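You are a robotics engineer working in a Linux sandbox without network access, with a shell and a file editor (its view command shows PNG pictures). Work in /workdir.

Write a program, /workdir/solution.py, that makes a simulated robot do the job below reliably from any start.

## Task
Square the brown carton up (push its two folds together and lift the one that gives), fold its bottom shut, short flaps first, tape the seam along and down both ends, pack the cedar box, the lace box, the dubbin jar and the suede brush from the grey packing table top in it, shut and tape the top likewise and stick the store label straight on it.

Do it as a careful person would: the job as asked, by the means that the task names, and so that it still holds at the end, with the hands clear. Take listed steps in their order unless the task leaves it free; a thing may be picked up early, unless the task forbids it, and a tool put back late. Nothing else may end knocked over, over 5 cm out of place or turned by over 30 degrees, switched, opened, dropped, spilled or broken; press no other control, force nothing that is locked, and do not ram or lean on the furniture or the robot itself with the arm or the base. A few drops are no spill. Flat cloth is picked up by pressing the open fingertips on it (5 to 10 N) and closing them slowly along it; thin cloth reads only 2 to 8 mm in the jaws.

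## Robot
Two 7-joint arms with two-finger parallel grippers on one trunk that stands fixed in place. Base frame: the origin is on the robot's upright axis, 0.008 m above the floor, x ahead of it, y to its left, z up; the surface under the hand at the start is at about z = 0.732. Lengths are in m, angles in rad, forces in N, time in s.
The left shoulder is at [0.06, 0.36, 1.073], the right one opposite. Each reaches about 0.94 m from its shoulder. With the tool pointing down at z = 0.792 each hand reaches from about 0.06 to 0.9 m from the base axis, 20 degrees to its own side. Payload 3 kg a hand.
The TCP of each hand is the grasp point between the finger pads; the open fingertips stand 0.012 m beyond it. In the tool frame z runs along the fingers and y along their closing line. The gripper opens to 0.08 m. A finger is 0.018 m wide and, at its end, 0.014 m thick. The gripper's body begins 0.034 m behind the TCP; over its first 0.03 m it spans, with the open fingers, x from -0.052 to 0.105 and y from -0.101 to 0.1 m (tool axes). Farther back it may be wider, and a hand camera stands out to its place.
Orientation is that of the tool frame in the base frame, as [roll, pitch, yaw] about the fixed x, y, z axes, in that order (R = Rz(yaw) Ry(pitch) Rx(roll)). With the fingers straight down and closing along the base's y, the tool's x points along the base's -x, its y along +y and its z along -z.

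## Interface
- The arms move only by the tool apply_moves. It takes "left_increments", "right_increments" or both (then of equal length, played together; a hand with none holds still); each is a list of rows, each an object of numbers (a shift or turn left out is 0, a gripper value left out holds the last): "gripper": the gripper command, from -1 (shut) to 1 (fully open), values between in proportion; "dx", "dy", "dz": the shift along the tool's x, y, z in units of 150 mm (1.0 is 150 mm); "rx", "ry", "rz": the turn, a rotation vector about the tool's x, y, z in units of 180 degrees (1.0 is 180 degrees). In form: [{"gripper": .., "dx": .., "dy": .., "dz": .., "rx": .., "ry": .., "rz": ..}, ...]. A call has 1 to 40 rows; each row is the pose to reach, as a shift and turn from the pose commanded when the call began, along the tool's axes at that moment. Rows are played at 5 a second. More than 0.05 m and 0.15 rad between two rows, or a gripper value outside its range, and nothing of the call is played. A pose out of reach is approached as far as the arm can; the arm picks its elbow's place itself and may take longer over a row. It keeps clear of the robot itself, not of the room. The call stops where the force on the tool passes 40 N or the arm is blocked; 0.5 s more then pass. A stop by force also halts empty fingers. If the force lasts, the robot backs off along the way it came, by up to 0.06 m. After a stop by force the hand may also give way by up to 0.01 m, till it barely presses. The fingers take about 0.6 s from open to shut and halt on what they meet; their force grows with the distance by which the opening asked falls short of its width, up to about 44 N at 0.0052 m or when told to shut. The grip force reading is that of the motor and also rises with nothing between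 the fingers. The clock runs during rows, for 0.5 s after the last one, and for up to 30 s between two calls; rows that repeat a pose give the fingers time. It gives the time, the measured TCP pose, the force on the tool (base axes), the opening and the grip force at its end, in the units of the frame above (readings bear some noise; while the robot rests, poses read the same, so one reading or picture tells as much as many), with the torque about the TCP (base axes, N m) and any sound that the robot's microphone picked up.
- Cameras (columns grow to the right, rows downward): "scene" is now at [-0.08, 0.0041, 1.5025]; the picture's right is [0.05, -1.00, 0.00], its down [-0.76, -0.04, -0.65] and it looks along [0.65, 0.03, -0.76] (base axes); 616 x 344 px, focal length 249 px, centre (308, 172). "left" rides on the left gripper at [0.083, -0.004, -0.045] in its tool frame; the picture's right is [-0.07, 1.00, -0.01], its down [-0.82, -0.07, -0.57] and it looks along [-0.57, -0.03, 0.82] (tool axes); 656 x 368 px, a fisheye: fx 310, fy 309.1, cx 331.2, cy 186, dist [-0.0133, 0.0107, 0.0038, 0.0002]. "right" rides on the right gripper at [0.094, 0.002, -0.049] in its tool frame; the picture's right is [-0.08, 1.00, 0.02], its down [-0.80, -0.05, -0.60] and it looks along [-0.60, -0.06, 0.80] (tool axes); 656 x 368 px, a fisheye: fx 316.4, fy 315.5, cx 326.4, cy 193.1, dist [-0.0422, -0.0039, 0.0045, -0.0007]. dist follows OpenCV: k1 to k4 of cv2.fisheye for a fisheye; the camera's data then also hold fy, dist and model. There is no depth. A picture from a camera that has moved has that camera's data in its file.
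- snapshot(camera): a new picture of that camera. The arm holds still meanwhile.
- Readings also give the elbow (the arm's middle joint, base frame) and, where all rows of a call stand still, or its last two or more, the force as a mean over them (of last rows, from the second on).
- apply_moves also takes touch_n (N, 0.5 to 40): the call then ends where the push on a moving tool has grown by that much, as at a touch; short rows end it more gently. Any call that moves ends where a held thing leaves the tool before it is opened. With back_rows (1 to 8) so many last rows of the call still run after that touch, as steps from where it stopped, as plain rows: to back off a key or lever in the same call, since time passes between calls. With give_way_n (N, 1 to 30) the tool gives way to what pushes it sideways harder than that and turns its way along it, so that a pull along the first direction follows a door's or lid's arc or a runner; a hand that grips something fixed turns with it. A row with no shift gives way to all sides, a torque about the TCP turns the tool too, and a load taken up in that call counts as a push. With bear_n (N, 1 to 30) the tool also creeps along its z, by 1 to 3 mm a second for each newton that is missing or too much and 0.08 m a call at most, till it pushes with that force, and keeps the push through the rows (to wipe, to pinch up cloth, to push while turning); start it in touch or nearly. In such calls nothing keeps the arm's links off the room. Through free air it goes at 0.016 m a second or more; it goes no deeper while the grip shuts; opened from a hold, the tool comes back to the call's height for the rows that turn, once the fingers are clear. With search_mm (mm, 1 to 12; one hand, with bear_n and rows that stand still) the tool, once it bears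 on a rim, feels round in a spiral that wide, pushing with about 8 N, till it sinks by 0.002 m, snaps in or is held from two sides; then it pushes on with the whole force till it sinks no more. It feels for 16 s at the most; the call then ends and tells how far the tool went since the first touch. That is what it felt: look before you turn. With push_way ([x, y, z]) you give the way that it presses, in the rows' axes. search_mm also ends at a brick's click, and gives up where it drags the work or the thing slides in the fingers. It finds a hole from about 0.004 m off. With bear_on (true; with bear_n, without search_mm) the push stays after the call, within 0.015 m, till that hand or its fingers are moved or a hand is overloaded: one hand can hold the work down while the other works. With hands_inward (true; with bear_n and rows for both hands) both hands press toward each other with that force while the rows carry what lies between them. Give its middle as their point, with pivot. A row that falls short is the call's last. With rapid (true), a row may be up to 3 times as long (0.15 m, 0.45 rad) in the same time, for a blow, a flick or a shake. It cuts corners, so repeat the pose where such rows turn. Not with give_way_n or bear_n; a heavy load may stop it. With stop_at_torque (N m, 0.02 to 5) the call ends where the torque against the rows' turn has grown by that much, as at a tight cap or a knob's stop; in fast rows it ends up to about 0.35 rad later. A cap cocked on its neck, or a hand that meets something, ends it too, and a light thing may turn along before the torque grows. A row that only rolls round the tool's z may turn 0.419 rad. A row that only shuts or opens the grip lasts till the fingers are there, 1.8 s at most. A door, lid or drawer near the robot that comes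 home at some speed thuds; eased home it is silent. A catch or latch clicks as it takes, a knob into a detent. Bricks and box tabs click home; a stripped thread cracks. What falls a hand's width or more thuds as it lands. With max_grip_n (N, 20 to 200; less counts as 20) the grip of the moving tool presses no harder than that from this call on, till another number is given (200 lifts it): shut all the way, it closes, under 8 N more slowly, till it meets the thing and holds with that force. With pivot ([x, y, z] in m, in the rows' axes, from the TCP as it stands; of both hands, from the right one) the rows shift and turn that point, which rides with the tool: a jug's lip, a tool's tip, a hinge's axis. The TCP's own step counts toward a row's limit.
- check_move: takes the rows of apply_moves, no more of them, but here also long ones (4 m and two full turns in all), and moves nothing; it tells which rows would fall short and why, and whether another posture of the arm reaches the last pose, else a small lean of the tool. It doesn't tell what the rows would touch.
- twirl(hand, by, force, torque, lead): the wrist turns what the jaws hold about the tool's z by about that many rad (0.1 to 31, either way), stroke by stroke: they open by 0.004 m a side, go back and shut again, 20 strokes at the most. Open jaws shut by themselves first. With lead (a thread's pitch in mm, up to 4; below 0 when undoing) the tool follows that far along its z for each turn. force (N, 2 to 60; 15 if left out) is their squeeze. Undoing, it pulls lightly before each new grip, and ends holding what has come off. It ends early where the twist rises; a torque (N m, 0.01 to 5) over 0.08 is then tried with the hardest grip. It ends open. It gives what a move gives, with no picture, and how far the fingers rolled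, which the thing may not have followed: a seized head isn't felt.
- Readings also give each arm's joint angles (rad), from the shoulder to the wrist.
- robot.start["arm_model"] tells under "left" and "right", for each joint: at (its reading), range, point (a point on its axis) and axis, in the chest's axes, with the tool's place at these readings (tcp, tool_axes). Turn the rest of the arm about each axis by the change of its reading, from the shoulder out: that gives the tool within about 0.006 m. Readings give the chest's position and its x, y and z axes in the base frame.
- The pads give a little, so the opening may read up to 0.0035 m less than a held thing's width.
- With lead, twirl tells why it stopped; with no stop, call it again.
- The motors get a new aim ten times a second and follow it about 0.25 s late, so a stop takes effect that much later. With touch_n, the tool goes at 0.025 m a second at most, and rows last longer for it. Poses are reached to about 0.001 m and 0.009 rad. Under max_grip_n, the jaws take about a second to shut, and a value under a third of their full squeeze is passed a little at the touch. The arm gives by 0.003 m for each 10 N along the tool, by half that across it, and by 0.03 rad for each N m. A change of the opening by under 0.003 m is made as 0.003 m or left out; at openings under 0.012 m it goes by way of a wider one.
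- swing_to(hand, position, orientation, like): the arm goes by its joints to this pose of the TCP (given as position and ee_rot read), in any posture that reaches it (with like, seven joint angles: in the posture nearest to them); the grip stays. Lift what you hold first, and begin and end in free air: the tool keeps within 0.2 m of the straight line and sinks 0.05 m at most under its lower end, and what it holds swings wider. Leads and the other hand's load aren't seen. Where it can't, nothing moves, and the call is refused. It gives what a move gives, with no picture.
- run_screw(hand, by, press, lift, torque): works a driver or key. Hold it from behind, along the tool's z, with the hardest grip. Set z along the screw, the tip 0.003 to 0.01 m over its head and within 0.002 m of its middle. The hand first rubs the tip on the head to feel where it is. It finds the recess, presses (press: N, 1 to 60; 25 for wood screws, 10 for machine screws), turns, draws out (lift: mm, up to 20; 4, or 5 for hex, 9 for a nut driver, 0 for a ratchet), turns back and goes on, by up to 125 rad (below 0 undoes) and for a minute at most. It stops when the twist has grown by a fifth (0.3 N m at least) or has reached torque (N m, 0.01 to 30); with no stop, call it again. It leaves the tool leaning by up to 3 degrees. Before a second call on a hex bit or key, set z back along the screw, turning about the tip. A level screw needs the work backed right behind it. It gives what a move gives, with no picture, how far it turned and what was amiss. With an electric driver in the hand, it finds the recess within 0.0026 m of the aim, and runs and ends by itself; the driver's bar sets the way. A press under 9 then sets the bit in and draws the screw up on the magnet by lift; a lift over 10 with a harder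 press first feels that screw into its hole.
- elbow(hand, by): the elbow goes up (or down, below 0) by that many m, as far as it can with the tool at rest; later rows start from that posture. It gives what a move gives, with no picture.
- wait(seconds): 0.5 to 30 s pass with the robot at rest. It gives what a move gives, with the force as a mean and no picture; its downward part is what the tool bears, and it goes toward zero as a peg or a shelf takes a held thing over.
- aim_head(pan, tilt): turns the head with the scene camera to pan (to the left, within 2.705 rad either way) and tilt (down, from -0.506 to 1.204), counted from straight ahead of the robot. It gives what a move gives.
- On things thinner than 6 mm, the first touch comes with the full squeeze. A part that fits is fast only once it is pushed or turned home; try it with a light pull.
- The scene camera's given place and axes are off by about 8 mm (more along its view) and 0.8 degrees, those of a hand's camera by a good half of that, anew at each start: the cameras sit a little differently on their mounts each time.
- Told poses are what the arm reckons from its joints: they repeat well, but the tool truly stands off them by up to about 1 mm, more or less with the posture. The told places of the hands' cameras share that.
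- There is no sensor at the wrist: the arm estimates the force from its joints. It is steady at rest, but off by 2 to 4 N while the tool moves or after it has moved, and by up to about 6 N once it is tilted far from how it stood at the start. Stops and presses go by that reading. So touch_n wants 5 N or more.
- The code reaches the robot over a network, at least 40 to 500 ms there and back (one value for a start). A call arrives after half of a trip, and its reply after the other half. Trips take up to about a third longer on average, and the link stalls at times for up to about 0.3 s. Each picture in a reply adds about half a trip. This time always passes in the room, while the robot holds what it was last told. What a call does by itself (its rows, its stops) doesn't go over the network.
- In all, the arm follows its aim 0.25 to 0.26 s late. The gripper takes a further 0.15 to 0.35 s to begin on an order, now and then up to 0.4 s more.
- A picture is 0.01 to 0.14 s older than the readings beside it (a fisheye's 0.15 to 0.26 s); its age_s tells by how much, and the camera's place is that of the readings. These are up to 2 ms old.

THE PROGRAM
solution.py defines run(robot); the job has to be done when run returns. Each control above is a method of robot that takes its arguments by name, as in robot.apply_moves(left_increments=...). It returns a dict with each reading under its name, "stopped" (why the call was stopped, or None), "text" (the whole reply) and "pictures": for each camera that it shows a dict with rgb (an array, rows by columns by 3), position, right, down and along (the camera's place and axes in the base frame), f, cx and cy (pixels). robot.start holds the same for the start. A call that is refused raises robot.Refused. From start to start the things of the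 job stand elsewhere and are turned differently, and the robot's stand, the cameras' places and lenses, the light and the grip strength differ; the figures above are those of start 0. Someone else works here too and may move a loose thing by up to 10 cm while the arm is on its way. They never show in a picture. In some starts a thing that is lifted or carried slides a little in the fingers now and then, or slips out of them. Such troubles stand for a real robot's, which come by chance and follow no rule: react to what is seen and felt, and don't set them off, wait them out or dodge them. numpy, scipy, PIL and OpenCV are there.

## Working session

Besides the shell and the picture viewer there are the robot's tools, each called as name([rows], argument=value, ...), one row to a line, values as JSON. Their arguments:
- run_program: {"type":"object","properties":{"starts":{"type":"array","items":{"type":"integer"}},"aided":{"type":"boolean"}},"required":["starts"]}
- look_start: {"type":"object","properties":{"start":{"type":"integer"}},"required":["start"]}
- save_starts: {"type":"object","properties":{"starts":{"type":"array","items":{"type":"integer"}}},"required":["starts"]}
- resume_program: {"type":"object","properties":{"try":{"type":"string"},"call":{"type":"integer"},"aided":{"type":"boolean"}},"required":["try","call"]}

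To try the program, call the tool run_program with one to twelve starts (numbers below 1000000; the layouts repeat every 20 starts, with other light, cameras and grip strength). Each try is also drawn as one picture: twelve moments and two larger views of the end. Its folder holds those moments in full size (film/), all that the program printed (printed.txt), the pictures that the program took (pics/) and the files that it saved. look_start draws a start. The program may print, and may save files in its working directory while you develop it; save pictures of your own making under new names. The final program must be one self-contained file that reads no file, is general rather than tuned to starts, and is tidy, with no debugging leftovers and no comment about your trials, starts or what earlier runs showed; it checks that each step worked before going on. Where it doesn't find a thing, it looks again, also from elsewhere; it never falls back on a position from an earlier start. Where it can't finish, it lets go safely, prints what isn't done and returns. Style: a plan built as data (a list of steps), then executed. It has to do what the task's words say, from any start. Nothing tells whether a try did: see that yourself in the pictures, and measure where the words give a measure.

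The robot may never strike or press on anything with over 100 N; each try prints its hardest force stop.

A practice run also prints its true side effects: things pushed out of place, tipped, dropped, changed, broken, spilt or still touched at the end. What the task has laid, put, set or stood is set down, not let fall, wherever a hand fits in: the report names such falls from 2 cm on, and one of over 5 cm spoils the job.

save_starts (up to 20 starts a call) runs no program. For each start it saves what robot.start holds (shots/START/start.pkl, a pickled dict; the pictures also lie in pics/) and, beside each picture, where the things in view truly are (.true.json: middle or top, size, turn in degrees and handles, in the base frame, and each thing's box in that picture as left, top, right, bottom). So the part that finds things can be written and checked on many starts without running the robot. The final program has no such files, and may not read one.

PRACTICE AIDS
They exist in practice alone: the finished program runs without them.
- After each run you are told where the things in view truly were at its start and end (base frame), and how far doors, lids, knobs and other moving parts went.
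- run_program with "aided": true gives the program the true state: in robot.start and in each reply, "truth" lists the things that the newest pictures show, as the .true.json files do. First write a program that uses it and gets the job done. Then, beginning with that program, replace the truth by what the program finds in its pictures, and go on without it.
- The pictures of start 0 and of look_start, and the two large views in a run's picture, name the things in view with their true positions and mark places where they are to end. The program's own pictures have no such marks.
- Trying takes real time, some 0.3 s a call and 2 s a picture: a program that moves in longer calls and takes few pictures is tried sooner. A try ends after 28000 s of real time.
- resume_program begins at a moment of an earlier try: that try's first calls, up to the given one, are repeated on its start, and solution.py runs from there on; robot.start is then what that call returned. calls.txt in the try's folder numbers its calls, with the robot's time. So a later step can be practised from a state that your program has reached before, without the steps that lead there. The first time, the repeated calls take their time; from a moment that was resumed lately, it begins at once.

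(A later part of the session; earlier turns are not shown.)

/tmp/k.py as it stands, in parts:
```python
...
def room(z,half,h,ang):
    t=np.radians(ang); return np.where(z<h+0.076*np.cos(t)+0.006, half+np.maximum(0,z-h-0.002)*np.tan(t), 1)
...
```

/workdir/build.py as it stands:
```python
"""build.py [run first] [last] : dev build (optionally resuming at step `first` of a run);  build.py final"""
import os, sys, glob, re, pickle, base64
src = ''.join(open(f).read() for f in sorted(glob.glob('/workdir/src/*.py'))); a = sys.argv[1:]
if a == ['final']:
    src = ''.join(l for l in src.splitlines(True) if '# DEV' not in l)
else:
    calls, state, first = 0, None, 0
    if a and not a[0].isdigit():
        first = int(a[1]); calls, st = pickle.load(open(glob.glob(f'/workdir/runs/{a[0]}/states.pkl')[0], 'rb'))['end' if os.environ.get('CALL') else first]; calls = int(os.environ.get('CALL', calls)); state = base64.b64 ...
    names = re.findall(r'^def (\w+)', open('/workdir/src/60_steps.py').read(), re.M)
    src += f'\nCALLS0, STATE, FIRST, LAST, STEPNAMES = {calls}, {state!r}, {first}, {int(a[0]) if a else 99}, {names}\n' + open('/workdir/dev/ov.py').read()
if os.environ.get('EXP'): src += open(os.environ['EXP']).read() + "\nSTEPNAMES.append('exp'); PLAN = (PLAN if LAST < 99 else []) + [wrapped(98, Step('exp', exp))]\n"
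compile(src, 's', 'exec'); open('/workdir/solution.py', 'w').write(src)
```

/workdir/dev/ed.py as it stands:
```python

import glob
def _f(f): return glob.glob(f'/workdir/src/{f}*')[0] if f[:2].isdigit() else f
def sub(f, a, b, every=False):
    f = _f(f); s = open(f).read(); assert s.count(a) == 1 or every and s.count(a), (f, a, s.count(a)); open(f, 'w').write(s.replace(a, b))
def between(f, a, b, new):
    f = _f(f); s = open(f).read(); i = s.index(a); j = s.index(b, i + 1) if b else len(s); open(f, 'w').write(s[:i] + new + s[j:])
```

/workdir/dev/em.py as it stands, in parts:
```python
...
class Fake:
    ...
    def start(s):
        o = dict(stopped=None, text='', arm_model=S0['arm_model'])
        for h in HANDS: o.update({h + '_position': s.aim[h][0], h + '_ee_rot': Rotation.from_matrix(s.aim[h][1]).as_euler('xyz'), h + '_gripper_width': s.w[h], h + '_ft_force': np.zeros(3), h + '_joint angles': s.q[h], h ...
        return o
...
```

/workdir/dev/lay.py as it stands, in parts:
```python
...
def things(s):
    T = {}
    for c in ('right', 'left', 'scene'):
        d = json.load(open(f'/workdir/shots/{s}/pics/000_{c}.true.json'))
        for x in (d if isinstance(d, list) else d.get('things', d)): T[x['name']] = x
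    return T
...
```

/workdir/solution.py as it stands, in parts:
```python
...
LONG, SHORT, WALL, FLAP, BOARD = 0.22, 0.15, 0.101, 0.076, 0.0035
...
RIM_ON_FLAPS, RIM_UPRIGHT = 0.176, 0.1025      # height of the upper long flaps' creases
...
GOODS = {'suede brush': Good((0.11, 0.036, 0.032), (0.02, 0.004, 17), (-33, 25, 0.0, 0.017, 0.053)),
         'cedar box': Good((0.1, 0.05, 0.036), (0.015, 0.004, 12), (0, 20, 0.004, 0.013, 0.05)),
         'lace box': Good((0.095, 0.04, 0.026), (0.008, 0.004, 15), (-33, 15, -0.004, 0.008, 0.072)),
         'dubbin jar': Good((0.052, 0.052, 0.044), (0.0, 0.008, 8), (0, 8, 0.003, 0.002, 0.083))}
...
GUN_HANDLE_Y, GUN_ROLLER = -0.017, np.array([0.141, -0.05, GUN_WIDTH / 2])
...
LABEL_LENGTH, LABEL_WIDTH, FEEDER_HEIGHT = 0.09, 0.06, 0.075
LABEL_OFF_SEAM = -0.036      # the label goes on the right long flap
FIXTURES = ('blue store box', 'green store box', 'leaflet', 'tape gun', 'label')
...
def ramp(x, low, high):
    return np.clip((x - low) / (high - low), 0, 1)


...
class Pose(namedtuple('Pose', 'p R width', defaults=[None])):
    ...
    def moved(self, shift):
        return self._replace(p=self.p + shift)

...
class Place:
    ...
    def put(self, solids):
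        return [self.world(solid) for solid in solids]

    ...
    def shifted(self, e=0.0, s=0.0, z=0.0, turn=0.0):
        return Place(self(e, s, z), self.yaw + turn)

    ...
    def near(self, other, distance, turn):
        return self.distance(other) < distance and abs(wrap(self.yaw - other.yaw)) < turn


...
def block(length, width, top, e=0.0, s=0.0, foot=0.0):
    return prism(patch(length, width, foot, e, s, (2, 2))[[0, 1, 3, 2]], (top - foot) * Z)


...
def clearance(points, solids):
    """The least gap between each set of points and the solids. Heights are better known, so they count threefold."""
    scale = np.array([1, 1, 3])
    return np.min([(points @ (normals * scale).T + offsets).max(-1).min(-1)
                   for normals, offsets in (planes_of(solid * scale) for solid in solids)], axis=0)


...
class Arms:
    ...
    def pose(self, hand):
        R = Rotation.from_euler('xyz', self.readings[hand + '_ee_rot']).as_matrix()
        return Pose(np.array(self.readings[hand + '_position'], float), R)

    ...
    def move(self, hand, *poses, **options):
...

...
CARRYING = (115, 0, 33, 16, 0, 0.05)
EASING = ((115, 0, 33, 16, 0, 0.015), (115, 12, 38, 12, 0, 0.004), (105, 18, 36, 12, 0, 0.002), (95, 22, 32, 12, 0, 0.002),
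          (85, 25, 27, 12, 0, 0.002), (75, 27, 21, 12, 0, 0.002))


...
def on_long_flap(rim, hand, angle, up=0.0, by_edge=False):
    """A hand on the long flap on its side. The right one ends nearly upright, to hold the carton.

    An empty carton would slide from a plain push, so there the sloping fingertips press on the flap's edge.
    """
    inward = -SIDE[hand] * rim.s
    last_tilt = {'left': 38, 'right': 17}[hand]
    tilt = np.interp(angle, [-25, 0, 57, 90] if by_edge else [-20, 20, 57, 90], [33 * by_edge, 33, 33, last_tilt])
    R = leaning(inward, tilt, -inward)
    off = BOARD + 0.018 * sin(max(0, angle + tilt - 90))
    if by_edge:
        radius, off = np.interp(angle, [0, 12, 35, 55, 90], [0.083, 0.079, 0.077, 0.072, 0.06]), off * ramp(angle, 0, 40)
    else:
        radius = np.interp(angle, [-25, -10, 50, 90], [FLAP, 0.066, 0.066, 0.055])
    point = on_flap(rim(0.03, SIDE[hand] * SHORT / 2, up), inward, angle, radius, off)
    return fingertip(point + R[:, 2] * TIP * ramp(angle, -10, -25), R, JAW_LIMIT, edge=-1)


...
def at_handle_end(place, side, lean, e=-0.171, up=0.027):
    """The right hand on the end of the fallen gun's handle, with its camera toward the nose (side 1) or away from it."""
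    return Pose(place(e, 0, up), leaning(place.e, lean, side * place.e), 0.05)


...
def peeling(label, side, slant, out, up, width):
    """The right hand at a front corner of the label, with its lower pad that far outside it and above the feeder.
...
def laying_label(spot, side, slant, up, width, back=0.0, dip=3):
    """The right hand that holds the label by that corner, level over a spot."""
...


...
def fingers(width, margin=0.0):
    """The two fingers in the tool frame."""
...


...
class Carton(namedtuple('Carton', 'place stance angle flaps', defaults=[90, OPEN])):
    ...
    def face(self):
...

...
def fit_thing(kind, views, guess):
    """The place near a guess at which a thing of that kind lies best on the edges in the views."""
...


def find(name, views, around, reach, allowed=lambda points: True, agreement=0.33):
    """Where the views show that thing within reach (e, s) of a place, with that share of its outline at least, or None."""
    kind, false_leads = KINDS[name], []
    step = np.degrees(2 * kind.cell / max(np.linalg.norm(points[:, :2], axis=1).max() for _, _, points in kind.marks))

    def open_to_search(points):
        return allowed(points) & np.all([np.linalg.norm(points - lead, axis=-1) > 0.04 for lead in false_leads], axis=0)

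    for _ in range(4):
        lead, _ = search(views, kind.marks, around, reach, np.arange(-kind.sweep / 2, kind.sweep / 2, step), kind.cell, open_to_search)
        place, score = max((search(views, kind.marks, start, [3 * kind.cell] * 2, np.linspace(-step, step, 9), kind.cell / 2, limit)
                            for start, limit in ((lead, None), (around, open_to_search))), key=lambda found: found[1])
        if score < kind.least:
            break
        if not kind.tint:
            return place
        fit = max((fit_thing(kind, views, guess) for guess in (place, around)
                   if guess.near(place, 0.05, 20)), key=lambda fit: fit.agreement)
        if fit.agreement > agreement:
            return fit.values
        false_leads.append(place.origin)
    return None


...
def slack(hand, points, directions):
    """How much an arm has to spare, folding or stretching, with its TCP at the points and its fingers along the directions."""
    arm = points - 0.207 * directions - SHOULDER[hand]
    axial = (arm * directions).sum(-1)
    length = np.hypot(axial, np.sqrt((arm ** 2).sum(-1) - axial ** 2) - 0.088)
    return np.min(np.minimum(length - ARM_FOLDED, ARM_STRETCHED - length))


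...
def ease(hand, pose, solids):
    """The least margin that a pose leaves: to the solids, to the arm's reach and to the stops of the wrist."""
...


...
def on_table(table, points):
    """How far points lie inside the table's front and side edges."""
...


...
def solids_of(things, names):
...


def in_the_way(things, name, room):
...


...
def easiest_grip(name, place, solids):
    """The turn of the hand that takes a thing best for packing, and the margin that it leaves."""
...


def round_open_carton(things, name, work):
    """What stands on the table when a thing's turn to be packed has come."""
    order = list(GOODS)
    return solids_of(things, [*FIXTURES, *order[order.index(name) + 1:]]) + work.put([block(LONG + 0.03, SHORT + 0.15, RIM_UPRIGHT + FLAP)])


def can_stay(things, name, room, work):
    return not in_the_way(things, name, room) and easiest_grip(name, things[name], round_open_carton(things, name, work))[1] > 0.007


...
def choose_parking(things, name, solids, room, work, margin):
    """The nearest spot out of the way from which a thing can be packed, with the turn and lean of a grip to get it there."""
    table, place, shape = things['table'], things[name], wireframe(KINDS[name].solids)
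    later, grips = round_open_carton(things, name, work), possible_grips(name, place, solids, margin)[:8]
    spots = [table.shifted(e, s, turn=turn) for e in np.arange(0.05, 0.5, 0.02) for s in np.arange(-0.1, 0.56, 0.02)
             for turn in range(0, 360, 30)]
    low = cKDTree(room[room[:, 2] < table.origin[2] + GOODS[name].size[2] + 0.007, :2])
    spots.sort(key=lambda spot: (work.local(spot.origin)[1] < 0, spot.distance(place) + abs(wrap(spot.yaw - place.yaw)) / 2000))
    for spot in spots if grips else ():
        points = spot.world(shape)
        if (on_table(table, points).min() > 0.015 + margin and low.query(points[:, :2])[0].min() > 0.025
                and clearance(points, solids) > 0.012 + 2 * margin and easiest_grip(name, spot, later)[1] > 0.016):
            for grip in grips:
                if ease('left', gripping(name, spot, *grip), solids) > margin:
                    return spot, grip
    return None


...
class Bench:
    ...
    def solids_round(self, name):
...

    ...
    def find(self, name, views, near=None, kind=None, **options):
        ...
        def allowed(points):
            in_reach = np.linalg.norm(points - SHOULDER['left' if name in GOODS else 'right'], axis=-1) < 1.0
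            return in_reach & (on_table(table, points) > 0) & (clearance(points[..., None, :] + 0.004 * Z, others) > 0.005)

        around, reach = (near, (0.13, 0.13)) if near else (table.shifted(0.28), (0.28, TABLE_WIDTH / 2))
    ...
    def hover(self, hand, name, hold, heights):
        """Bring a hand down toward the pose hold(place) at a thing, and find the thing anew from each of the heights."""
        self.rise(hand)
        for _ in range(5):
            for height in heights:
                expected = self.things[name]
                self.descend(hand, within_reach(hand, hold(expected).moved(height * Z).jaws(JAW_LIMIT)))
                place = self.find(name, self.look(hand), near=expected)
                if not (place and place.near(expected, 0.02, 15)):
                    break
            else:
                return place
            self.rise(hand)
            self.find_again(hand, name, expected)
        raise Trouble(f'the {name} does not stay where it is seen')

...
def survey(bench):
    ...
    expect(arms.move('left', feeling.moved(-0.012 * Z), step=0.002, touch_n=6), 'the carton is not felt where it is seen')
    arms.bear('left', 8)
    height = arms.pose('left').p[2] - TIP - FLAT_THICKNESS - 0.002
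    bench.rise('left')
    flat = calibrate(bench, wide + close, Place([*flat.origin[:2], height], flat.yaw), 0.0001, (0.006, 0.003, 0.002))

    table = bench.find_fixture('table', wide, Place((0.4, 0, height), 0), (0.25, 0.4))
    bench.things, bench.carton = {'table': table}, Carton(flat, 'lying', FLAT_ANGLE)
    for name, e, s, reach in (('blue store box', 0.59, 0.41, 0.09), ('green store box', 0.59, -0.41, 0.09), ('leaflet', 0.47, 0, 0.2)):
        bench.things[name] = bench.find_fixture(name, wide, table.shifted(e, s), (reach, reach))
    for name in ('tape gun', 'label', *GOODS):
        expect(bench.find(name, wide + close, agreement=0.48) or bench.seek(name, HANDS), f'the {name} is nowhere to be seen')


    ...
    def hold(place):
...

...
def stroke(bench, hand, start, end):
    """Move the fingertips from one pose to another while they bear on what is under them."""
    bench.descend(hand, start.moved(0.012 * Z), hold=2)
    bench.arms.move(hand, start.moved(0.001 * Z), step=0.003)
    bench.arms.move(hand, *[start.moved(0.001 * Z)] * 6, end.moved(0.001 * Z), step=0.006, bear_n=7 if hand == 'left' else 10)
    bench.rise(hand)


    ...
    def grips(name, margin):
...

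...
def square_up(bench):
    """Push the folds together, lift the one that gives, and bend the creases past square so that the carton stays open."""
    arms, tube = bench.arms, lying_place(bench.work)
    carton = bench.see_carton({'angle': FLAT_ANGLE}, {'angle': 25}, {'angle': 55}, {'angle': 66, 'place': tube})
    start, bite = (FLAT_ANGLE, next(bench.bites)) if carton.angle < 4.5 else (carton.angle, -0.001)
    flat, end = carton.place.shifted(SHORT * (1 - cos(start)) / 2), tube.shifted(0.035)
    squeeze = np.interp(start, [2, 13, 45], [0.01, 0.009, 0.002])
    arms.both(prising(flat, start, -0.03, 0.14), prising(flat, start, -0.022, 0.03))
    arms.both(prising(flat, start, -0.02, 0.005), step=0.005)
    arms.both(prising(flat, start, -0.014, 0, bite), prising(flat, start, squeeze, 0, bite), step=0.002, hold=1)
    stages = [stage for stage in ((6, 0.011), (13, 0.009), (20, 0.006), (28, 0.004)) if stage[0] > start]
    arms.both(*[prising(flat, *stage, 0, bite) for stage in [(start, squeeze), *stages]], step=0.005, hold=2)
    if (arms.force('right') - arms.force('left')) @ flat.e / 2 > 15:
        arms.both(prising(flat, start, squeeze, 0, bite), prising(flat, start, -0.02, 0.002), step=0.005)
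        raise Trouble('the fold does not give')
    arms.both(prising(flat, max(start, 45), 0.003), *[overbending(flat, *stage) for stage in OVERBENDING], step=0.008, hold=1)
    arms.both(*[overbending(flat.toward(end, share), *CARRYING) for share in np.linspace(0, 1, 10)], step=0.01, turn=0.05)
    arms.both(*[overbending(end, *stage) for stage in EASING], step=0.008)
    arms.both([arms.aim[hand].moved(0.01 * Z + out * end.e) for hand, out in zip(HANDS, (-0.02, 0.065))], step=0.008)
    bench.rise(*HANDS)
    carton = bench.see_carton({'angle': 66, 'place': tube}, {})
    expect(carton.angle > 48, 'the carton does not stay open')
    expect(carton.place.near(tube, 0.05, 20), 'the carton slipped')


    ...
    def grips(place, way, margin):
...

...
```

```bash
cd /workdir && sed -n 286,720p src/60_steps.py
```

```text
def fetch_gun(bench):
    """Take the gun by its handle, with a finger braced against the roll, and rear it up. Returns how it sits in the fingers."""
    arms, things = bench.arms, bench.things
    feeder = solids_of(things, ['label'])

    def seat_at(place):
        gap = min(clearance(rearing_gun(spot.shifted(e), 0).world(hand_points(0.05)), feeder)
                  for spot in (place, bench.gun_place or place) for e in (-0.017, 0.004))
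        return GUN_SEAT if gap > 0.006 else HIGH_GUN_SEAT

    def behind_roll(place):
        return rearing_gun(place.shifted(-0.017), 0, seat_at(place)).jaws(0.05)

    pick_up(bench, 'right', 'tape gun', behind_roll, (0.2, 0.1), (0.015, 0.03), 200)
    seat, place = seat_at(things['tape gun']), things['tape gun'].shifted(0.004)
    bench.gun_place = bench.gun_place or things['tape gun']
    arms.release('right', 0.027)
    arms.move('right', rearing_gun(place, 0, seat), step=0.003)
    arms.shut('right')
    arms.holds['right'] = Hold(0.015, lambda: (bench.rise('right', height=0.44), return_gun(bench, seat)))
    arms.move('right', *[rearing_gun(place, share, seat) for share in np.linspace(0.1, 1, 10)], step=0.015, turn=0.1)
    return seat


def lower_gun(arms, pose):
    """Bring the hanging gun down to a pose from above. Tells by how much it meets something too early, as when it has slid."""
    arms.move('right', pose.moved(0.135 * Z), hold=1)
    touched = arms.move('right', pose, step=0.005, touch_n=8)
    return arms.pose('right').p[2] - pose.p[2] if touched else 0


def return_gun(bench, seat):
    arms, place = bench.arms, bench.gun_place
    early = lower_gun(arms, rearing_gun(place, 1, seat))
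    seat = (seat[0] - (early + 0.003) * (early > 0.002), seat[1])
    arms.move('right', *[rearing_gun(place, share, seat) for share in np.linspace(1, 0.02, 11)], step=0.012, turn=0.1)
    arms.move('right', rearing_gun(place, 0, seat), step=0.002, touch_n=10)
    arms.release('right', 0.05)
    bench.things['tape gun'], bench.gun_place = place, None
    arms.shift('right', -0.01 * place.e)
    bench.rise('right')


def see_fallen_gun(bench):
    """The place of a fallen gun's roll, and the gun's proper place too if it lies right side up."""
    views = sum(bench.overviews(['right']), [])
    for name in ('leaflet', 'label'):      # the gun may have knocked them aside
        bench.find(name, views, near=bench.things[name])
    place = bench.find('tape gun', views, kind='gun on edge') or bench.find('tape gun', views, kind='fallen gun')
    log('FALLEN', [TRUE.get('red tape gun', {}).get(k) for k in ('centre', 'yaw', 'tilt')])  # DEV
    expect(place, 'the tape gun is nowhere to be seen')
    return place, bench.find('tape gun', views, near=place)


def tip_gun_flat(bench, place):
    """Feel whether the fallen gun stands on edge, and if so tip it toward where there is room. Tells whether it stood."""
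    arms, solids, shape = bench.arms, bench.solids_round('tape gun'), wireframe(KINDS['fallen gun'].solids)
    above = dragging('fallen gun', place, dragging_hold('right', 'fallen gun', place, solids)).moved(0.014 * Z)
    bench.descend('right', above.moved(0.065 * Z))
    standing = arms.move('right', above, step=0.004, touch_n=7)
    if standing:
        aside = max((0.08, -0.08), key=lambda s: clearance(place.shifted(s=s).world(shape), solids))
        stroke(bench, 'right', arms.pose('right'), arms.pose('right').moved(aside * place.s))
    bench.rise('right')
    return standing


def swing_gun(bench, place, side, lean, home, way):
    """Lift the fallen gun by the end of its handle till it swings to hang, and lay it at home: as it lay (way 1) or turned over."""
    arms = bench.arms

    def follow(*poses):
        arms.move('right', *[within_reach('right', pose) for pose in poses], step=0.015)

    def at_home(*stage, **options):
        return at_handle_end(home, way * side, *stage, **options)

    grip = at_handle_end(place, side, lean)
    bench.descend('right', grip.moved(0.05 * Z))
    arms.move('right', grip, step=0.005, touch_n=10)
    expect(0.015 < arms.shut('right') < 0.027, 'the fingers do not get hold of the tape gun')
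    follow(*[at_handle_end(place, side, lean * cos(angle), -0.071 - 0.1 * cos(angle), 0.027 + 0.425 * sin(angle))
             for angle in range(15, 91, 15)], at_home(25, -0.03, 0.45), at_home(25, -0.03, 0.32))
    arms.shift('right', -0.08 * Z, step=0.003, touch_n=7)
    length = home.local(arms.pose('right').p)[2]
    follow(*[at_home(max(25 - 1.3 * angle, -30), -0.03 - length * sin(angle), length * cos(angle))
             for angle in range(10, 51, 10)],
           at_home(-30, -0.22, 0.12), at_home(-20, up=0.06))
    arms.move('right', at_home(-20, up=0.033), step=0.004, touch_n=10)
    arms.release('right', 0.05)
    bench.rise('right')


def recover_gun(bench):
    """Bring a gun that has slipped from the fingers back to about its place, right side up."""
    home = bench.gun_place.shifted(0.036, GUN_HANDLE_Y)
    solids = bench.solids_round('tape gun') + bench.things['label'].put([block(LABEL_LENGTH, LABEL_WIDTH, FEEDER_HEIGHT)])

    def grips(place, way, margin):
        sides = [side for side in (-1, 1) if ease('right', at_handle_end(home, way * side, 0, 0, 0.3), solids) > 0]
        return [(side, lean) for lean in (0, -20, 20, -35, 35) for side in sides
                if ease('right', at_handle_end(place, side, lean), solids) > margin]

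    for _ in range(7):
        fallen, proper = see_fallen_gun(bench)
        if not proper:
            if tip_gun_flat(bench, fallen):
                continue
            fallen, proper = see_fallen_gun(bench)
        if proper and proper.near(bench.gun_place, 0.04, 20):
            return
        way = 1 if proper else -1
        if grips(fallen, way, 0.004):
            swing_gun(bench, fallen, *grips(fallen, way, 0.004)[0], home, way)
        else:
            choose = functools.partial(choose_drag, 'right', 'fallen gun', fallen, solids)
            clear = (choose(lambda spot: on_table(bench.things['table'], spot.origin) > 0.07
                            and grips(spot, way, 0.015))
                     or choose(lambda spot: spot.distance(home) < fallen.distance(home) - 0.05))
            expect(clear, 'the hand has no room at the fallen tape gun')
            stroke(bench, 'right', dragging('fallen gun', fallen, clear[1]), dragging('fallen gun', *clear))
    raise Trouble('the tape gun does not lie as it should')


class Roller:
    """The roller of the gun in the right hand, at the carton's face. A stage is its axle's (e, up) and the gun's pitch."""

    def __init__(self, arms, face, seat):
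        self.arms, self.face, self.seat, self.opening = arms, face, seat, arms.width('right')

    def roll(self, *stages, **options):
        """Tells how far the roller then stands off its aim (e, up)."""
        arms, face, seat = self.arms, self.face, self.seat
        arms.move('right', *[taping(face, *stage, seat) for stage in stages], **options)
        expect(arms.width('right') < self.opening + 0.003, 'the gun is caught and twists in the fingers')
        log('ROLL', stages[-1][2], 'aim', (np.array(stages[-1][:2]) * 1000).round(1), 'give', ((face.local(gun_in_hand(arms.pose('right'), seat, GUN_ROLLER))[::2] - stages[-1][:2]) * 1000).round(1))  # DEV
        return face.local(gun_in_hand(arms.pose('right'), seat, GUN_ROLLER))[::2] - stages[-1][:2]

    def press(self, touch, way, pitch, newtons, give):
        """Press on where it is to touch, judging the force by the arm's give (m per N). Tells how deep it is aimed."""
        def lag(depth):
            return -self.roll((*np.add(touch, np.multiply(way, depth)), pitch), step=0.004, hold=1) @ way

        free, depth = lag(-0.01), 0.001
        push = (lag(depth) - free) / give
        for _ in range(3):
            depth += (newtons - push) * give + 0.001 * (push < 2)
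            push = (lag(depth) - free) / give
            grip_gives = self.arms.width('right') > self.opening + 0.0006
            if push > 0.8 * newtons or grip_gives:
                break
        return depth


def tape_up_far_end(arms, roller):
    face, r = roller.face, ROLLER_RADIUS
    over_seam = taping(face, END - 0.01, r + 0.008, 88, roller.seat)
    arms.move('right', over_seam.moved(0.135 * Z - 0.17 * face.s))
    expect(lower_gun(arms, over_seam) < 0.002, 'the gun has slid in the fingers')
    roller.roll((END + r + 0.02, r + 0.012, 88), (END + r + 0.014, -0.055, 88), step=0.02)
    depth = roller.press((END + r, -0.055), (-1, 0), 88, newtons=8.5, give=0.0011)
    roller.roll((END + r - depth, -0.003, 88), (END + r - 0.003, 0.008, 88), (END + 0.005, r + 0.012, 88), step=0.007)


def tape_along_seam(arms, roller):
    """The left hand lets go of the flaps once the tape holds them."""
    r = ROLLER_RADIUS
    depth = roller.press((END - 0.009, r), (0, -1), 88, newtons=13, give=0.0003)
    expect(roller.roll((END - 0.009, r - depth, 88))[0] < 0.004, 'the roller slides off the far edge')
    roller.roll((0.02, r - depth, 88), step=0.01, hold=1)
    arms.shift('left', 0.03 * Z, step=0.01)
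    arms.shift('left', 0.2 * roller.face.s + 0.05 * Z)
    arms.settle('left')
    roller.roll((-0.045, r - depth, 80), (0.002 - END, r - depth, 72), (-END - 0.01, r + 0.004 - depth, 70), step=0.01)
    roller.seat = (roller.seat[0] + depth - 0.004, roller.seat[1])
    roller.roll(*[(-END - r - 0.008, r, pitch) for pitch in range(70, 17, -13)], step=0.02)


def tape_down_near_end(arms, roller):
    """The left hand holds the carton down meanwhile."""
    face, r = roller.face, ROLLER_RADIUS
    arms.move('left', *[pressing(face, 0.05, s, up, 0.06) for s, up in ((0.2, 0.07), (0, 0.07), (0, 0.025))])
    arms.move('left', pressing(face, 0.05, 0, 0, 0.06), step=0.005)
    arms.bear('left', 18)
    roller.roll((-END - r - 0.012, -0.006, 18), step=0.008)
    depth = roller.press((-END - r, -0.006), (1, 0), 18, newtons=8.5, give=0.0005)
    roller.roll((depth + 0.001 - END - r, -0.05, 18), step=0.007, hold=1)
    roller.roll(*[(-END - r - 0.012, up, pitch) for up, pitch in ((-0.05, 18), (-0.01, 25), (0.04, 40))], step=0.015)
    arms.shift('left', 0.04 * Z, step=0.015)
    arms.settle('left')


def tape_seen(views, face, points):
    """The share of points along the seam where the colour differs from that of the board on both sides."""
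    across = np.linspace([-0.046, -0.017, 0.032], [-0.032, 0.017, 0.046], 8)
    differences = []
    for view in views:
        pixels = view.pixels(face.world(np.reshape(points, (-1, 1, 1, 3)) + across[..., None] * Y))
        colours = np.log(np.median([sample(channel, pixels) for channel in cv2.split(view.rgb)], axis=2))
        differences.append(np.linalg.norm(np.diff(colours), axis=0).min(1) * view.shows(pixels).all((1, 2)))
    log('TAPE', np.max(differences, axis=0).round(2))  # DEV
    return np.mean(np.max(differences, axis=0) > 0.13)


def check_tape(bench):
    face = bench.see_carton({'flaps': SHUT}).face
    over_ends = {hand: Pose(face(0.135 * side, 0.06 * side, 0.08), pointing(-Z, side * (face.e + 0.25 * face.s)))
                 for hand, side in SIDE.items()}
    bench.arms.both([within_reach(hand, pose) for hand, pose in over_ends.items()], hold=1)
    views = bench.look(*HANDS)
    expect(tape_seen(views, face, patch(LONG - 0.02, 0, 0, count=(17, 1))) > 0.9, 'the seam is not taped all along')
    for view, side in zip(views, (1, -1)):
        down_end = [(side * END, 0, -down) for down in (0.012, 0.02, 0.028, 0.036)]
        expect(tape_seen([view], face, down_end) > 0.9, 'the tape does not run down both ends')


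def hold_flaps_shut(arms, face):
    arms.both((holding_long_flaps(face, 0.1, JAW_LIMIT), lookout('right', 0.12, 0.1)))
    arms.move('left', holding_long_flaps(face, 0.06, JAW_LIMIT))
    closing = ((0.02, 0.08), (0.014, 0.065), (0.01, 0.05), (0.006, 0.035))
    arms.move('left', *[holding_long_flaps(face, up, width) for up, width in closing], step=0.008)
    arms.move('left', holding_long_flaps(face, -0.003, 0.035), step=0.003)
    arms.bear('left', 18)


def tape_seam(bench):
    if bench.gun_place:
        recover_gun(bench)
    arms, face = bench.arms, carton_at_work_place(bench, {'flaps': HALF_SHUT}, {'flaps': SHUT}).face
    hold_flaps_shut(arms, face)
    seat = fetch_gun(bench)
    bench.rise('right', height=0.42, step=0.025)
    roller = Roller(arms, face, seat)
    for stretch in (tape_up_far_end, tape_along_seam, tape_down_near_end):
        stretch(arms, roller)
    arms.move('left', watching('left', bench.carton.place))
    roller.roll((-0.08, 0.06, 60), (0.05, 0.07, 80))
    return_gun(bench, roller.seat)
    check_tape(bench)


def turn_over(bench):
    """Turn the carton end over end between both hands, a quarter turn at a time."""
    arms, squeeze = bench.arms, 0.0055
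    carton = bench.see_carton({}, {'stance': 'on end', 'flaps': SHUT})
    quarters = [(0, 0.025, (0, 0.003), 'on end', SHUT), (90, 0.088, (0.002, 0), 'upright', OPEN)]
    quarters = quarters[('on flaps', 'on end', 'upright').index(carton.stance):]
    if quarters:
        arms.both(clamping(carton.place, *quarters[0][:2], -0.04, 0.12))
    for start, below, lifts, stance, flaps in quarters:
        place = bench.carton.place
        arms.both(clamping(place, start, below, -0.015, lifts[0]), step=0.03)
        arms.both(clamping(place, start, below, squeeze, lifts[0]), step=0.003, hold=1)
        path = [clamping(place.toward(bench.work, turn / 90), start + turn, below, squeeze, 0.015)
                for turn in range(0, 91, 10)]
        arms.both(*path, step=0.02, turn=0.1, hold=1)
        arms.both(clamping(bench.work, start + 90, below, squeeze, lifts[1]), step=0.003, hold=2)
        expect((arms.force('left') - arms.force('right')) @ bench.work.s / 2 > 3,
               'the carton slipped from between the hands')
        arms.both(clamping(bench.work, start + 90, below, -0.015, lifts[1]), step=0.005)
        bench.carton = Carton(bench.work, stance, 90, flaps)
        if stance == 'upright':
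            arms.both(clamping(bench.work, 180, below, -0.025, 0.02), clamping(bench.work, 180, below, -0.08, 0.18))
    expect(bench.see_carton({}, {'stance': 'on end', 'flaps': SHUT}).stance == 'upright', 'the carton is not upright')


def spread_long_flaps(bench):
    arms, rim = bench.arms, bench.see_carton({}, {'flaps': SPREAD}).rim
    arms.both(spreading(rim, 0, 0.16), spreading(rim, 0, 0.1))
    arms.both(*[spreading(rim, angle) for angle in (*range(0, 106, 15), *range(105, 29, -15))], step=0.012)
    bench.rise(*HANDS)
    expect(max(bench.see_carton({'flaps': SPREAD}, {}).flaps[::2]) < -40, 'a long flap does not stay out of the way')


def stow(bench, name):
    """Set what the left hand holds down in the carton."""
    arms, (roll, tilt, e, s, up), width = bench.arms, GOODS[name].stow, GOODS[name].size[1]
    bench.rise('left')
    if bench.carton.place.local(arms.aim['left'].p)[1] < 0.1:
        arms.move('left', watching('left', bench.carton.place))
    place = bench.see_carton(hands=['right']).place

    def inside(share, above):
        return reaching_in(place, roll * share, tilt, e * share, s, up + above)

    arms.move('left', inside(0, 0.25 - up), inside(0, 0.16 - up))
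    try:
        arms.move('left', inside(0, 0.015), step=0.012)
        try:
            arms.move('left', *[inside(share, 0.015 * (1 - share ** 2)) for share in (0.25, 0.5, 0.75, 1)],
                      step=0.005, turn=0.06, hold=1)
            arms.release('left', width + 0.004, width + 0.008, width + 0.014)
            arms.move('left', inside(1, 0.025), inside(0.66, 0.03), inside(0.33, 0.03), step=0.01, turn=0.08)
        finally:
            arms.move('left', inside(0, 0.03), step=0.01, turn=0.08)
    finally:
        arms.move('left', inside(0, 0.22 - up), step=0.02)


def seen_in_carton(bench, name):
    """Whether a patch of a thing's colour stands out against the carton's floor."""
    place = bench.carton.place
    bench.rise('left', height=0.25)
    bench.arms.move('left', Pose(place(0, -0.005, 0.25), pointing(-Z, place.s), JAW_LIMIT), hold=1)
    view, = bench.look('left')
    pixels = view.pixels(place.world(patch(LONG - 0.04, SHORT - 0.05, 0.04, count=(60, 33))))
    colour, light = (sample(view.contrast(tint), pixels) for tint in (KINDS[name].tint, 'white'))
    log('PACKED', name, (np.percentile(colour, 97) - np.percentile(colour, 30)) / np.percentile(light, 30))  # DEV
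    return np.percentile(colour, 97) - np.percentile(colour, 30) > 0.8 * np.percentile(light, 30)


def pack(bench, name):
    things, work = bench.things, bench.carton.place

    def grip(place):
        return easiest_grip(name, place, round_open_carton(things, name, work))

    for _ in range(3):
        if grip(things[name])[1] > 0.001:
            break
        if not move_aside(bench, [name], work.world(working_needs()[1])):
            bench.seek(name, HANDS)
            break
    take(bench, name, lambda place: grip(place)[:1])
    try:
        stow(bench, name)
    except Slipped:
        if bench.seek(name, HANDS):
            raise
    expect(seen_in_carton(bench, name), f'the {name} is not seen in the carton')
    del things[name]


def peel_label(bench):
    """Pinch the label by a corner of its free end and peel it off the feeder."""
    arms = bench.arms
    label = bench.hover('right', 'label', lambda place: Pose(place(0.02), pointing(-Z, place.e)), [0.2])
    solids = solids_of(bench.things, [name for name in FIXTURES if name != 'label']) + bench.carton.solids
    pinch = max(((1, 0), (1, 20), (1, 40), (-1, 0), (-1, 20)),
                key=lambda pinch: min(0.008, *(ease('right', peeling(label, *pinch, out, 0, 0.02), solids) for out in (0, 0.034))))

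    def corner(*stages, **options):
        arms.move('right', *[peeling(label, *pinch, *stage) for stage in stages], **options)

    corner((0.034, 0.1, 0.02), (0.034, 0.02, 0.02))
    corner((0.034, 0.003, 0.02), (0.019, -0.003, 0.02), (0.004, -0.003, 0.02),
           (0, -0.003, 0.02), (0, 0, 0.014), step=0.004, hold=2)
    corner((0.002, 0.008, 0), step=0.003, hold=4)
    corner((-0.006, 0.033, 0), (-0.006, 0.07, 0), step=0.005)
    bench.label_pinch, arms.holds['right'] = pinch, Hold(0, lambda: None)      # a peeled label cannot be put back
    corner((-0.006, 0.14, 0), step=0.015)


def see_label(bench, spot):
    """The place of the label near a spot, as seen from straight above; None if it is not there."""
    bench.arms.move('left', Pose(spot(-0.04, 0, 0.14), pointing(-Z, -spot.e), JAW_LIMIT), hold=1)
    views = bench.look('left')
    marks = [('paper', 1, border(LABEL_LENGTH - 0.006, LABEL_WIDTH - 0.005, 0)),
             ('paper', -1, border(LABEL_LENGTH + 0.012, LABEL_WIDTH + 0.012, 0))]
    place, score = search(views, marks, spot, (0.03, 0.03), range(-30, 31, 3), 0.002)
    fit = fit_outline(views, lambda v: Place(v[:3], v[3]).put([block(LABEL_LENGTH, LABEL_WIDTH, 0.0005)]), place.values,
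                      [0.01, 0.01, 0.005, 5], 'paper', spans=(0.004, 0.003, 0.002))
    log('LABEL', score, fit.agreement, spot.local(fit.values[:3]), fit.values[3] - spot.yaw, 'true', spot.local(TL()['centre']), wrap(TL()['yaw'] - 90 - spot.yaw, 180), TL()['foot_top_z'])  # DEV
    return Place(fit.values[:3], fit.values[3]) if score > 0.3 and fit.agreement > 0.6 else None


def lay_label(bench):
    """Hold the label over the carton, square it with the seam by sight, and tack its free end down."""
    arms, face = bench.arms, bench.see_carton().face
    if not arms.holds['right']:
        arms.move('right', lookout('right', 0.12, 0.1))
        if bench.label_spot and see_label(bench, bench.label_spot):
            return
        arms.move('left', watching('left', bench.carton.place))
        peel_label(bench)
    (side, slant), fixtures = bench.label_pinch, solids_of(bench.things, FIXTURES)

    def margin(spot):
        return min(0.015,
                   *(ease('right', laying_label(spot, side, slant, 0.021, 0, 0.01, dip), fixtures) for dip in (3, -8)))

    def lay(*stage, dip=3, **options):
        arms.move('right', laying_label(aim, side, slant, *stage, dip=dip), **options)

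    bench.label_spot = spot = aim = max((face.shifted(e, LABEL_OFF_SEAM) for e in (0, -0.025, 0.025, -0.05, 0.05)),
                                        key=margin)
    lay(0.11, 0, 0.1, step=0.03, turn=0.12)
    for _ in range(2):
        lay(0.03, 0, dip=-8, step=0.015, hold=2)
        label = see_label(bench, spot.shifted(z=0.03))
        if not label and arms.width('right') < 0.0001:
            arms.release('right', 0.014)
        expect(label, 'the label is not seen in the fingers')
        aim = Place(spot(*label.local(aim.origin)[:2]), aim.yaw + spot.yaw - label.yaw)
    lay(0.021, 0, step=0.004)
    arms.shift('left', 0.14 * spot.s)
    arms.move('left', pressing(spot, 0.032 * side, 0.116, 0.1), pressing(spot, 0.032 * side, 0.007, 0.028))
    arms.move('left', pressing(spot, 0.032 * side, 0.007, -0.004), step=0.004, hold=2)
    arms.holds['right'] = None
    lay(0.021, 0.014, hold=3)
    lay(0.021, 0.014, 0.02, step=0.004)
    lay(0.05, 0.014, 0.03, step=0.008)
    lay(0.1, 0.014, 0.1)
    arms.move('left', pressing(spot, 0.032 * side, 0.007, 0.03), step=0.005)


def press_label(bench):
    """Press the label on from the end that is tacked down."""
    arms, spot, side = bench.arms, bench.label_spot, bench.label_pinch[0]
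    arms.move('left', pressing(spot, 0.032 * side, 0, 0.04))
    arms.move('left', *[pressing(spot, e * side, 0, up) for e in (0.01, -0.012, -0.034)
                        for up in (0.023, -0.004, -0.004, -0.004, 0.023)],
              step=0.005)
    bench.rise(*HANDS)
    arms.move('right', lookout('right'))
    label = see_label(bench, spot)
    expect(label and abs(label.yaw - spot.yaw) < 4, 'the label does not lie straight on the carton')


def withdraw(bench):
    bench.rise(*HANDS)
    bench.arms.both([lookout(hand) for hand in HANDS])
```

```bash
cd /workdir && cp -r src src_115pre && cat > /tmp/e.py <<'EOF'
exec(open('dev/ed.py').read())
sub('30', '''"""The right hand on the end of the fallen gun's handle, with its camera toward the nose (side 1) or away from it."""''',
    '''"""The right hand on the end of the fallen gun's handle, with its camera toward the nose (side 1) or away."""''')
sub('30', '''EASING = ((115, 0, 33, 16, 0, 0.015), (115, 12, 38, 12, 0, 0.004), (105, 18, 36, 12, 0, 0.002),
          (95, 22, 32, 12, 0, 0.002),
          (85, 25, 27, 12, 0, 0.002), (75, 27, 21, 12, 0, 0.002))''',
'''EASING = ((115, 0, 33, 16, 0, 0.015), (115, 12, 38, 12, 0, 0.004), (105, 18, 36, 12, 0, 0.002),
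          (95, 22, 32, 12, 0, 0.002), (85, 25, 27, 12, 0, 0.002), (75, 27, 21, 12, 0, 0.002))''')
sub('30', '''        radius, off = np.interp(angle, [0, 12, 35, 55, 90],
                                [0.083, 0.079, 0.077, 0.072, 0.06]), off * ramp(angle, 0, 40)
''', '''        radius = np.interp(angle, [0, 12, 35, 55, 90], [0.083, 0.079, 0.077, 0.072, 0.06])
        off *= ramp(angle, 0, 40)
''')
sub('45', '''"""Where the views show that thing within reach (e, s) of a place, with that share of its outline at least, or None."""''',
    '''"""Where the views show that thing, with that share of its outline, within reach (e, s) of a place; else None."""''')
sub('45', '''        fit = max((fit_thing(kind, views, guess) for guess in (place, around)
                   if guess.near(place, 0.05, 20)), key=lambda fit: fit.agreement)''',
'''        fit = max((fit_thing(kind, views, guess) for guess in (place, around) if guess.near(place, 0.05, 20)),
                  key=lambda fit: fit.agreement)''')
sub('50', '''"""How much an arm has to spare, folding or stretching, with its TCP at the points and its fingers along the directions."""''',
    '''"""How much an arm has to spare, folding or stretching, with its TCP at the points, pointing those ways."""''')
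sub('50', '''    order = list(GOODS)
    return solids_of(things, [*FIXTURES, *order[order.index(name) + 1:]]) + work.put([block(LONG + 0.03, SHORT + 0.15, RIM_UPRIGHT + FLAP)])''',
'''    later = list(GOODS)[list(GOODS).index(name) + 1:]
    return solids_of(things, [*FIXTURES, *later]) + work.put([block(LONG + 0.03, SHORT + 0.15, RIM_UPRIGHT + FLAP)])''')
sub('50', '''    return not in_the_way(things, name, room) and easiest_grip(name, things[name],
                                                               round_open_carton(things, name, work))[1] > 0.007''',
'''    return (not in_the_way(things, name, room)
            and easiest_grip(name, things[name], round_open_carton(things, name, work))[1] > 0.007)''')
sub('50', '''"""The nearest spot out of the way from which a thing can be packed, with the turn and lean of a grip to get it there."""''',
    '''"""The nearest spot out of the way from which a thing can be packed, and a grip to get it there."""''')
sub('55', '''            return in_reach & (on_table(table, points) > 0) & (clearance(points[..., None, :] + 0.004 * Z,
                                                                         others) > 0.005)''',
'''            vacant = clearance(points[..., None, :] + 0.004 * Z, others) > 0.005
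            return in_reach & vacant & (on_table(table, points) > 0)''')
sub('55', '''"""Bring a hand down toward the pose hold(place) at a thing, and find the thing anew from each of the heights."""''',
    '''"""Bring a hand down toward the pose hold(place) at a thing, and find the thing anew from each height."""''')
sub('60', '''"""Push the folds together, lift the one that gives, and bend the creases past square so that the carton stays open."""''',
    '''"""Push the folds together, lift the one that gives, and bend the creases past square to keep the carton open."""''')
sub('60', '''"""Take the gun by its handle, with a finger braced against the roll, and rear it up. Returns how it sits in the fingers."""''',
    '''"""Take the gun by its handle, with a finger braced against the roll, and rear it up. Returns its seat."""''')
sub('60', '''"""Bring the hanging gun down to a pose from above. Tells by how much it meets something too early, as when it has slid."""''',
    '''"""Bring the hanging gun down to a pose. Tells by how much it meets something too early, as when it has slid."""''')
sub('60', '''"""Feel whether the fallen gun stands on edge, and if so tip it toward where there is room. Tells whether it stood."""''',
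    '''"""Feel whether the fallen gun stands on edge, and if so tip it to where there is room. Tells if it stood."""''')
sub('60', '''"""Lift the fallen gun by the end of its handle till it swings to hang, and lay it at home: as it lay (way 1) or turned over."""''',
    '''"""Lift the fallen gun by its handle's end till it hangs; lay it at home as it lay (way 1) or turned over."""''')
sub('60', '''    solids = bench.solids_round('tape gun') + bench.things['label'].put([block(LABEL_LENGTH, LABEL_WIDTH, FEEDER_HEIGHT)])''',
'''    solids = bench.solids_round('tape gun')
    solids += bench.things['label'].put([block(LABEL_LENGTH, LABEL_WIDTH, FEEDER_HEIGHT)])''')
sub('60', '''    pinch = max(((1, 0), (1, 20), (1, 40), (-1, 0), (-1, 20)),
                key=lambda pinch: min(0.008, *(ease('right', peeling(label, *pinch, out, 0, 0.02), solids) for out in (0, 0.034))))

    def corner(*stages, **options):
        arms.move('right', *[peeling(label, *pinch, *stage) for stage in stages], **options)

''', '''
    def margin(pinch):
        return min(0.008, *(ease('right', peeling(label, *pinch, out, 0, 0.02), solids) for out in (0, 0.034)))

    def corner(*stages, **options):
        arms.move('right', *[peeling(label, *pinch, *stage) for stage in stages], **options)

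    pinch = max(((1, 0), (1, 20), (1, 40), (-1, 0), (-1, 20)), key=margin)
''')
sub('60', '''    corner((0.034, 0.003, 0.02), (0.019, -0.003, 0.02), (0.004, -0.003, 0.02),
           (0, -0.003, 0.02), (0, 0, 0.014), step=0.004, hold=2)''',
'''    corner((0.034, 0.003, 0.02), (0.019, -0.003, 0.02), (0.004, -0.003, 0.02), (0, -0.003, 0.02), (0, 0, 0.014),
           step=0.004, hold=2)''')
sub('60', '''    bench.arms.move(hand, *[start.moved(0.001 * Z)] * 6, end.moved(0.001 * Z), step=0.006, bear_n=7
                    if hand == 'left' else 10)''',
'''    bench.arms.move(hand, *[start.moved(0.001 * Z)] * 6, end.moved(0.001 * Z),
                    step=0.006, bear_n={'left': 7, 'right': 10}[hand])''')
sub('60', '''    for name, e, s, reach in (('blue store box', 0.59, 0.41, 0.09),
                              ('green store box', 0.59, -0.41, 0.09), ('leaflet', 0.47, 0, 0.2)):''',
'''    for name, e, s, reach in (('blue store box', 0.59, 0.41, 0.09), ('green store box', 0.59, -0.41, 0.09),
                              ('leaflet', 0.47, 0, 0.2)):''')
sub('60', '''        return min(0.015,
                   *(ease('right', laying_label(spot, side, slant, 0.021, 0, 0.01, dip), fixtures) for dip in (3, -8)))''',
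'''        poses = [laying_label(spot, side, slant, 0.021, 0, 0.01, dip) for dip in (3, -8)]
        return min(0.015, *(ease('right', pose, fixtures) for pose in poses))''')
sub('60', '''    bench.label_spot = spot = aim = max((face.shifted(e, LABEL_OFF_SEAM) for e in (0, -0.025, 0.025, -0.05, 0.05)),
                                        key=margin)''',
'''    spots = [face.shifted(e, LABEL_OFF_SEAM) for e in (0, -0.025, 0.025, -0.05, 0.05)]
    bench.label_spot = spot = aim = max(spots, key=margin)''')
sub('60', '''            clear = (choose(lambda spot: on_table(bench.things['table'], spot.origin) > 0.07
                            and grips(spot, way, 0.015))''',
'''            clear = (choose(lambda spot: on_table(table, spot.origin) > 0.07 and grips(spot, way, 0.015))''')
sub('60', '''    home = bench.gun_place.shifted(0.036, GUN_HANDLE_Y)
''', '''    home, table = bench.gun_place.shifted(0.036, GUN_HANDLE_Y), bench.things['table']
''')
EOF
python3 /tmp/e.py && python3 dev/wrap.py; python3 build.py final && python3 dev/lint.py; grep -nE 'DEV|[^.]log\(|\.info|TRUE|truth|\.fits|trial|\bstart [0-9]|layout' solution.py; wc solution.py; awk 'length>120' solution.py | wc -l; grep -n '#' solution.py | cut -c1-150
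```

```text
60 413     """The roller of the gun in the right hand, at the carton's face. A stage is its axle's (e, up) and the gun's pitch."""
long fit_outline 46
tail "d.')\n" False
  2186  12952 108368 solution.py
1
22:# The carton: its creases, its flaps and its board.
25:END = LONG / 2 + BOARD                         # from the middle to the outside of a short wall
26:RIM_ON_FLAPS, RIM_UPRIGHT = 0.176, 0.1025      # height of the upper long flaps' creases
28:# About how far the upper flaps (right long, far short, left long, near short) are folded in at each stage.
32:# The goods: their size; how far from the middle, how deep and at what lean they are gripped;
33:# and the roll, tilt and place (e, s, up) of the hand that sets them down in the carton.
40:# The tape gun, in its own frame: x toward the nose, z along the roll's axle.
43:GUN_SEAT = (-0.029, 0.033)           # x and z of the grip on the handle, with a finger against the roll
44:HIGH_GUN_SEAT = (-0.029, 0.042)      # keeps the palm above the label feeder
47:LABEL_OFF_SEAM = -0.036      # the label goes on the right long flap
49:TABLE_WIDTH, TABLE_HEIGHT = 1.2, 0.74      # the height is a first guess, till it is measured
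69:# ---------------------------------------------------------------- geometry
251:# ---------------------------------------------------------------- the arms
255:WRIST_STOP = {'left': -40, 'right': 55}     # camera heading that a wrist cannot turn through
289:        self.aim = {hand: self.pose(hand) for hand in HANDS}      # what each hand was last told
290:        self.holds = dict.fromkeys(HANDS)                         # what each hand holds; only release() opens it
427:# ---------------------------------------------------------------- where the hands go
429:TIP = 0.011      # from the TCP to the fingertips
468:# Angle between the walls, slope between the folds, lean of each hand, squeeze and lift.
630:# ---------------------------------------------------------------- seeing
632:# How much a pixel is of a tint, from u = (r - g) / mean, w = (g - b) / mean and its light against the table's.
646:# Mixes of r, g and b in which a tint stands out against the table, shadows or not.
831:# ---------------------------------------------------------------- what things look like
915:# How a thing is found and what room it takes: its marks, the grain and the turns of the search for them, the least
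916:# score that counts, its solids, and the tint and the solids (if others) whose outline tells its place exactly.
942:    'fallen gun': Kind(      # whichever side is up; its origin lies at the roll, in line with the handle
1024:# ---------------------------------------------------------------- making room
1027:ARM_FOLDED, ARM_STRETCHED = 0.22, 0.712      # from the shoulder to the wrist
1028:CROSSWISE = -90                               # turn of the lying and of the newly stood carton from the work place
1269:# ---------------------------------------------------------------- the robot at the table
1287:        self.things = {}       # the place of each thing
1288:        self.bites = itertools.cycle((-0.0008, -0.002, 0.0006))      # heights to try at the fold that gives
1290:        self.gun_place = None      # where the tape gun is to go back to
1409:# ---------------------------------------------------------------- the steps
1742:    for name in ('leaflet', 'label'):      # the gun may have knocked them aside
2043:    bench.label_pinch, arms.holds['right'] = pinch, Hold(0, lambda: None)      # a peeled label cannot be put back
2117:# ---------------------------------------------------------------- the plan
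```

```bash
cd /workdir && cat > /tmp/e.py <<'EOF'
exec(open('dev/ed.py').read())
sub('60', '''"""The roller of the gun in the right hand, at the carton's face. A stage is its axle's (e, up) and the gun's pitch."""''',
 '''"""The held gun's roller at the carton's face. A stage is its axle's (e, up) and the gun's pitch."""''')
EOF
python3 /tmp/e.py && python3 dev/wrap.py; python3 build.py final && python3 dev/lint.py; awk 'length>120' solution.py | wc -l; python3 -c "
import importlib.util,sys
s=importlib.util.spec_from_file_location('s','solution.py'); m=importlib.util.module_from_spec(s); s.loader.exec_module(m); print(len(m.PLAN)); print(m.on_long_flap(m.ORIGIN,'left',20,by_edge=True).p)"; rm -rf src_115pre; cp -r src src_115; cp solution.py dev/solution_115.py
```

```text
long fit_outline 46
tail "d.')\n" False
0
21
[0.03       0.06340186 0.07850418]
```

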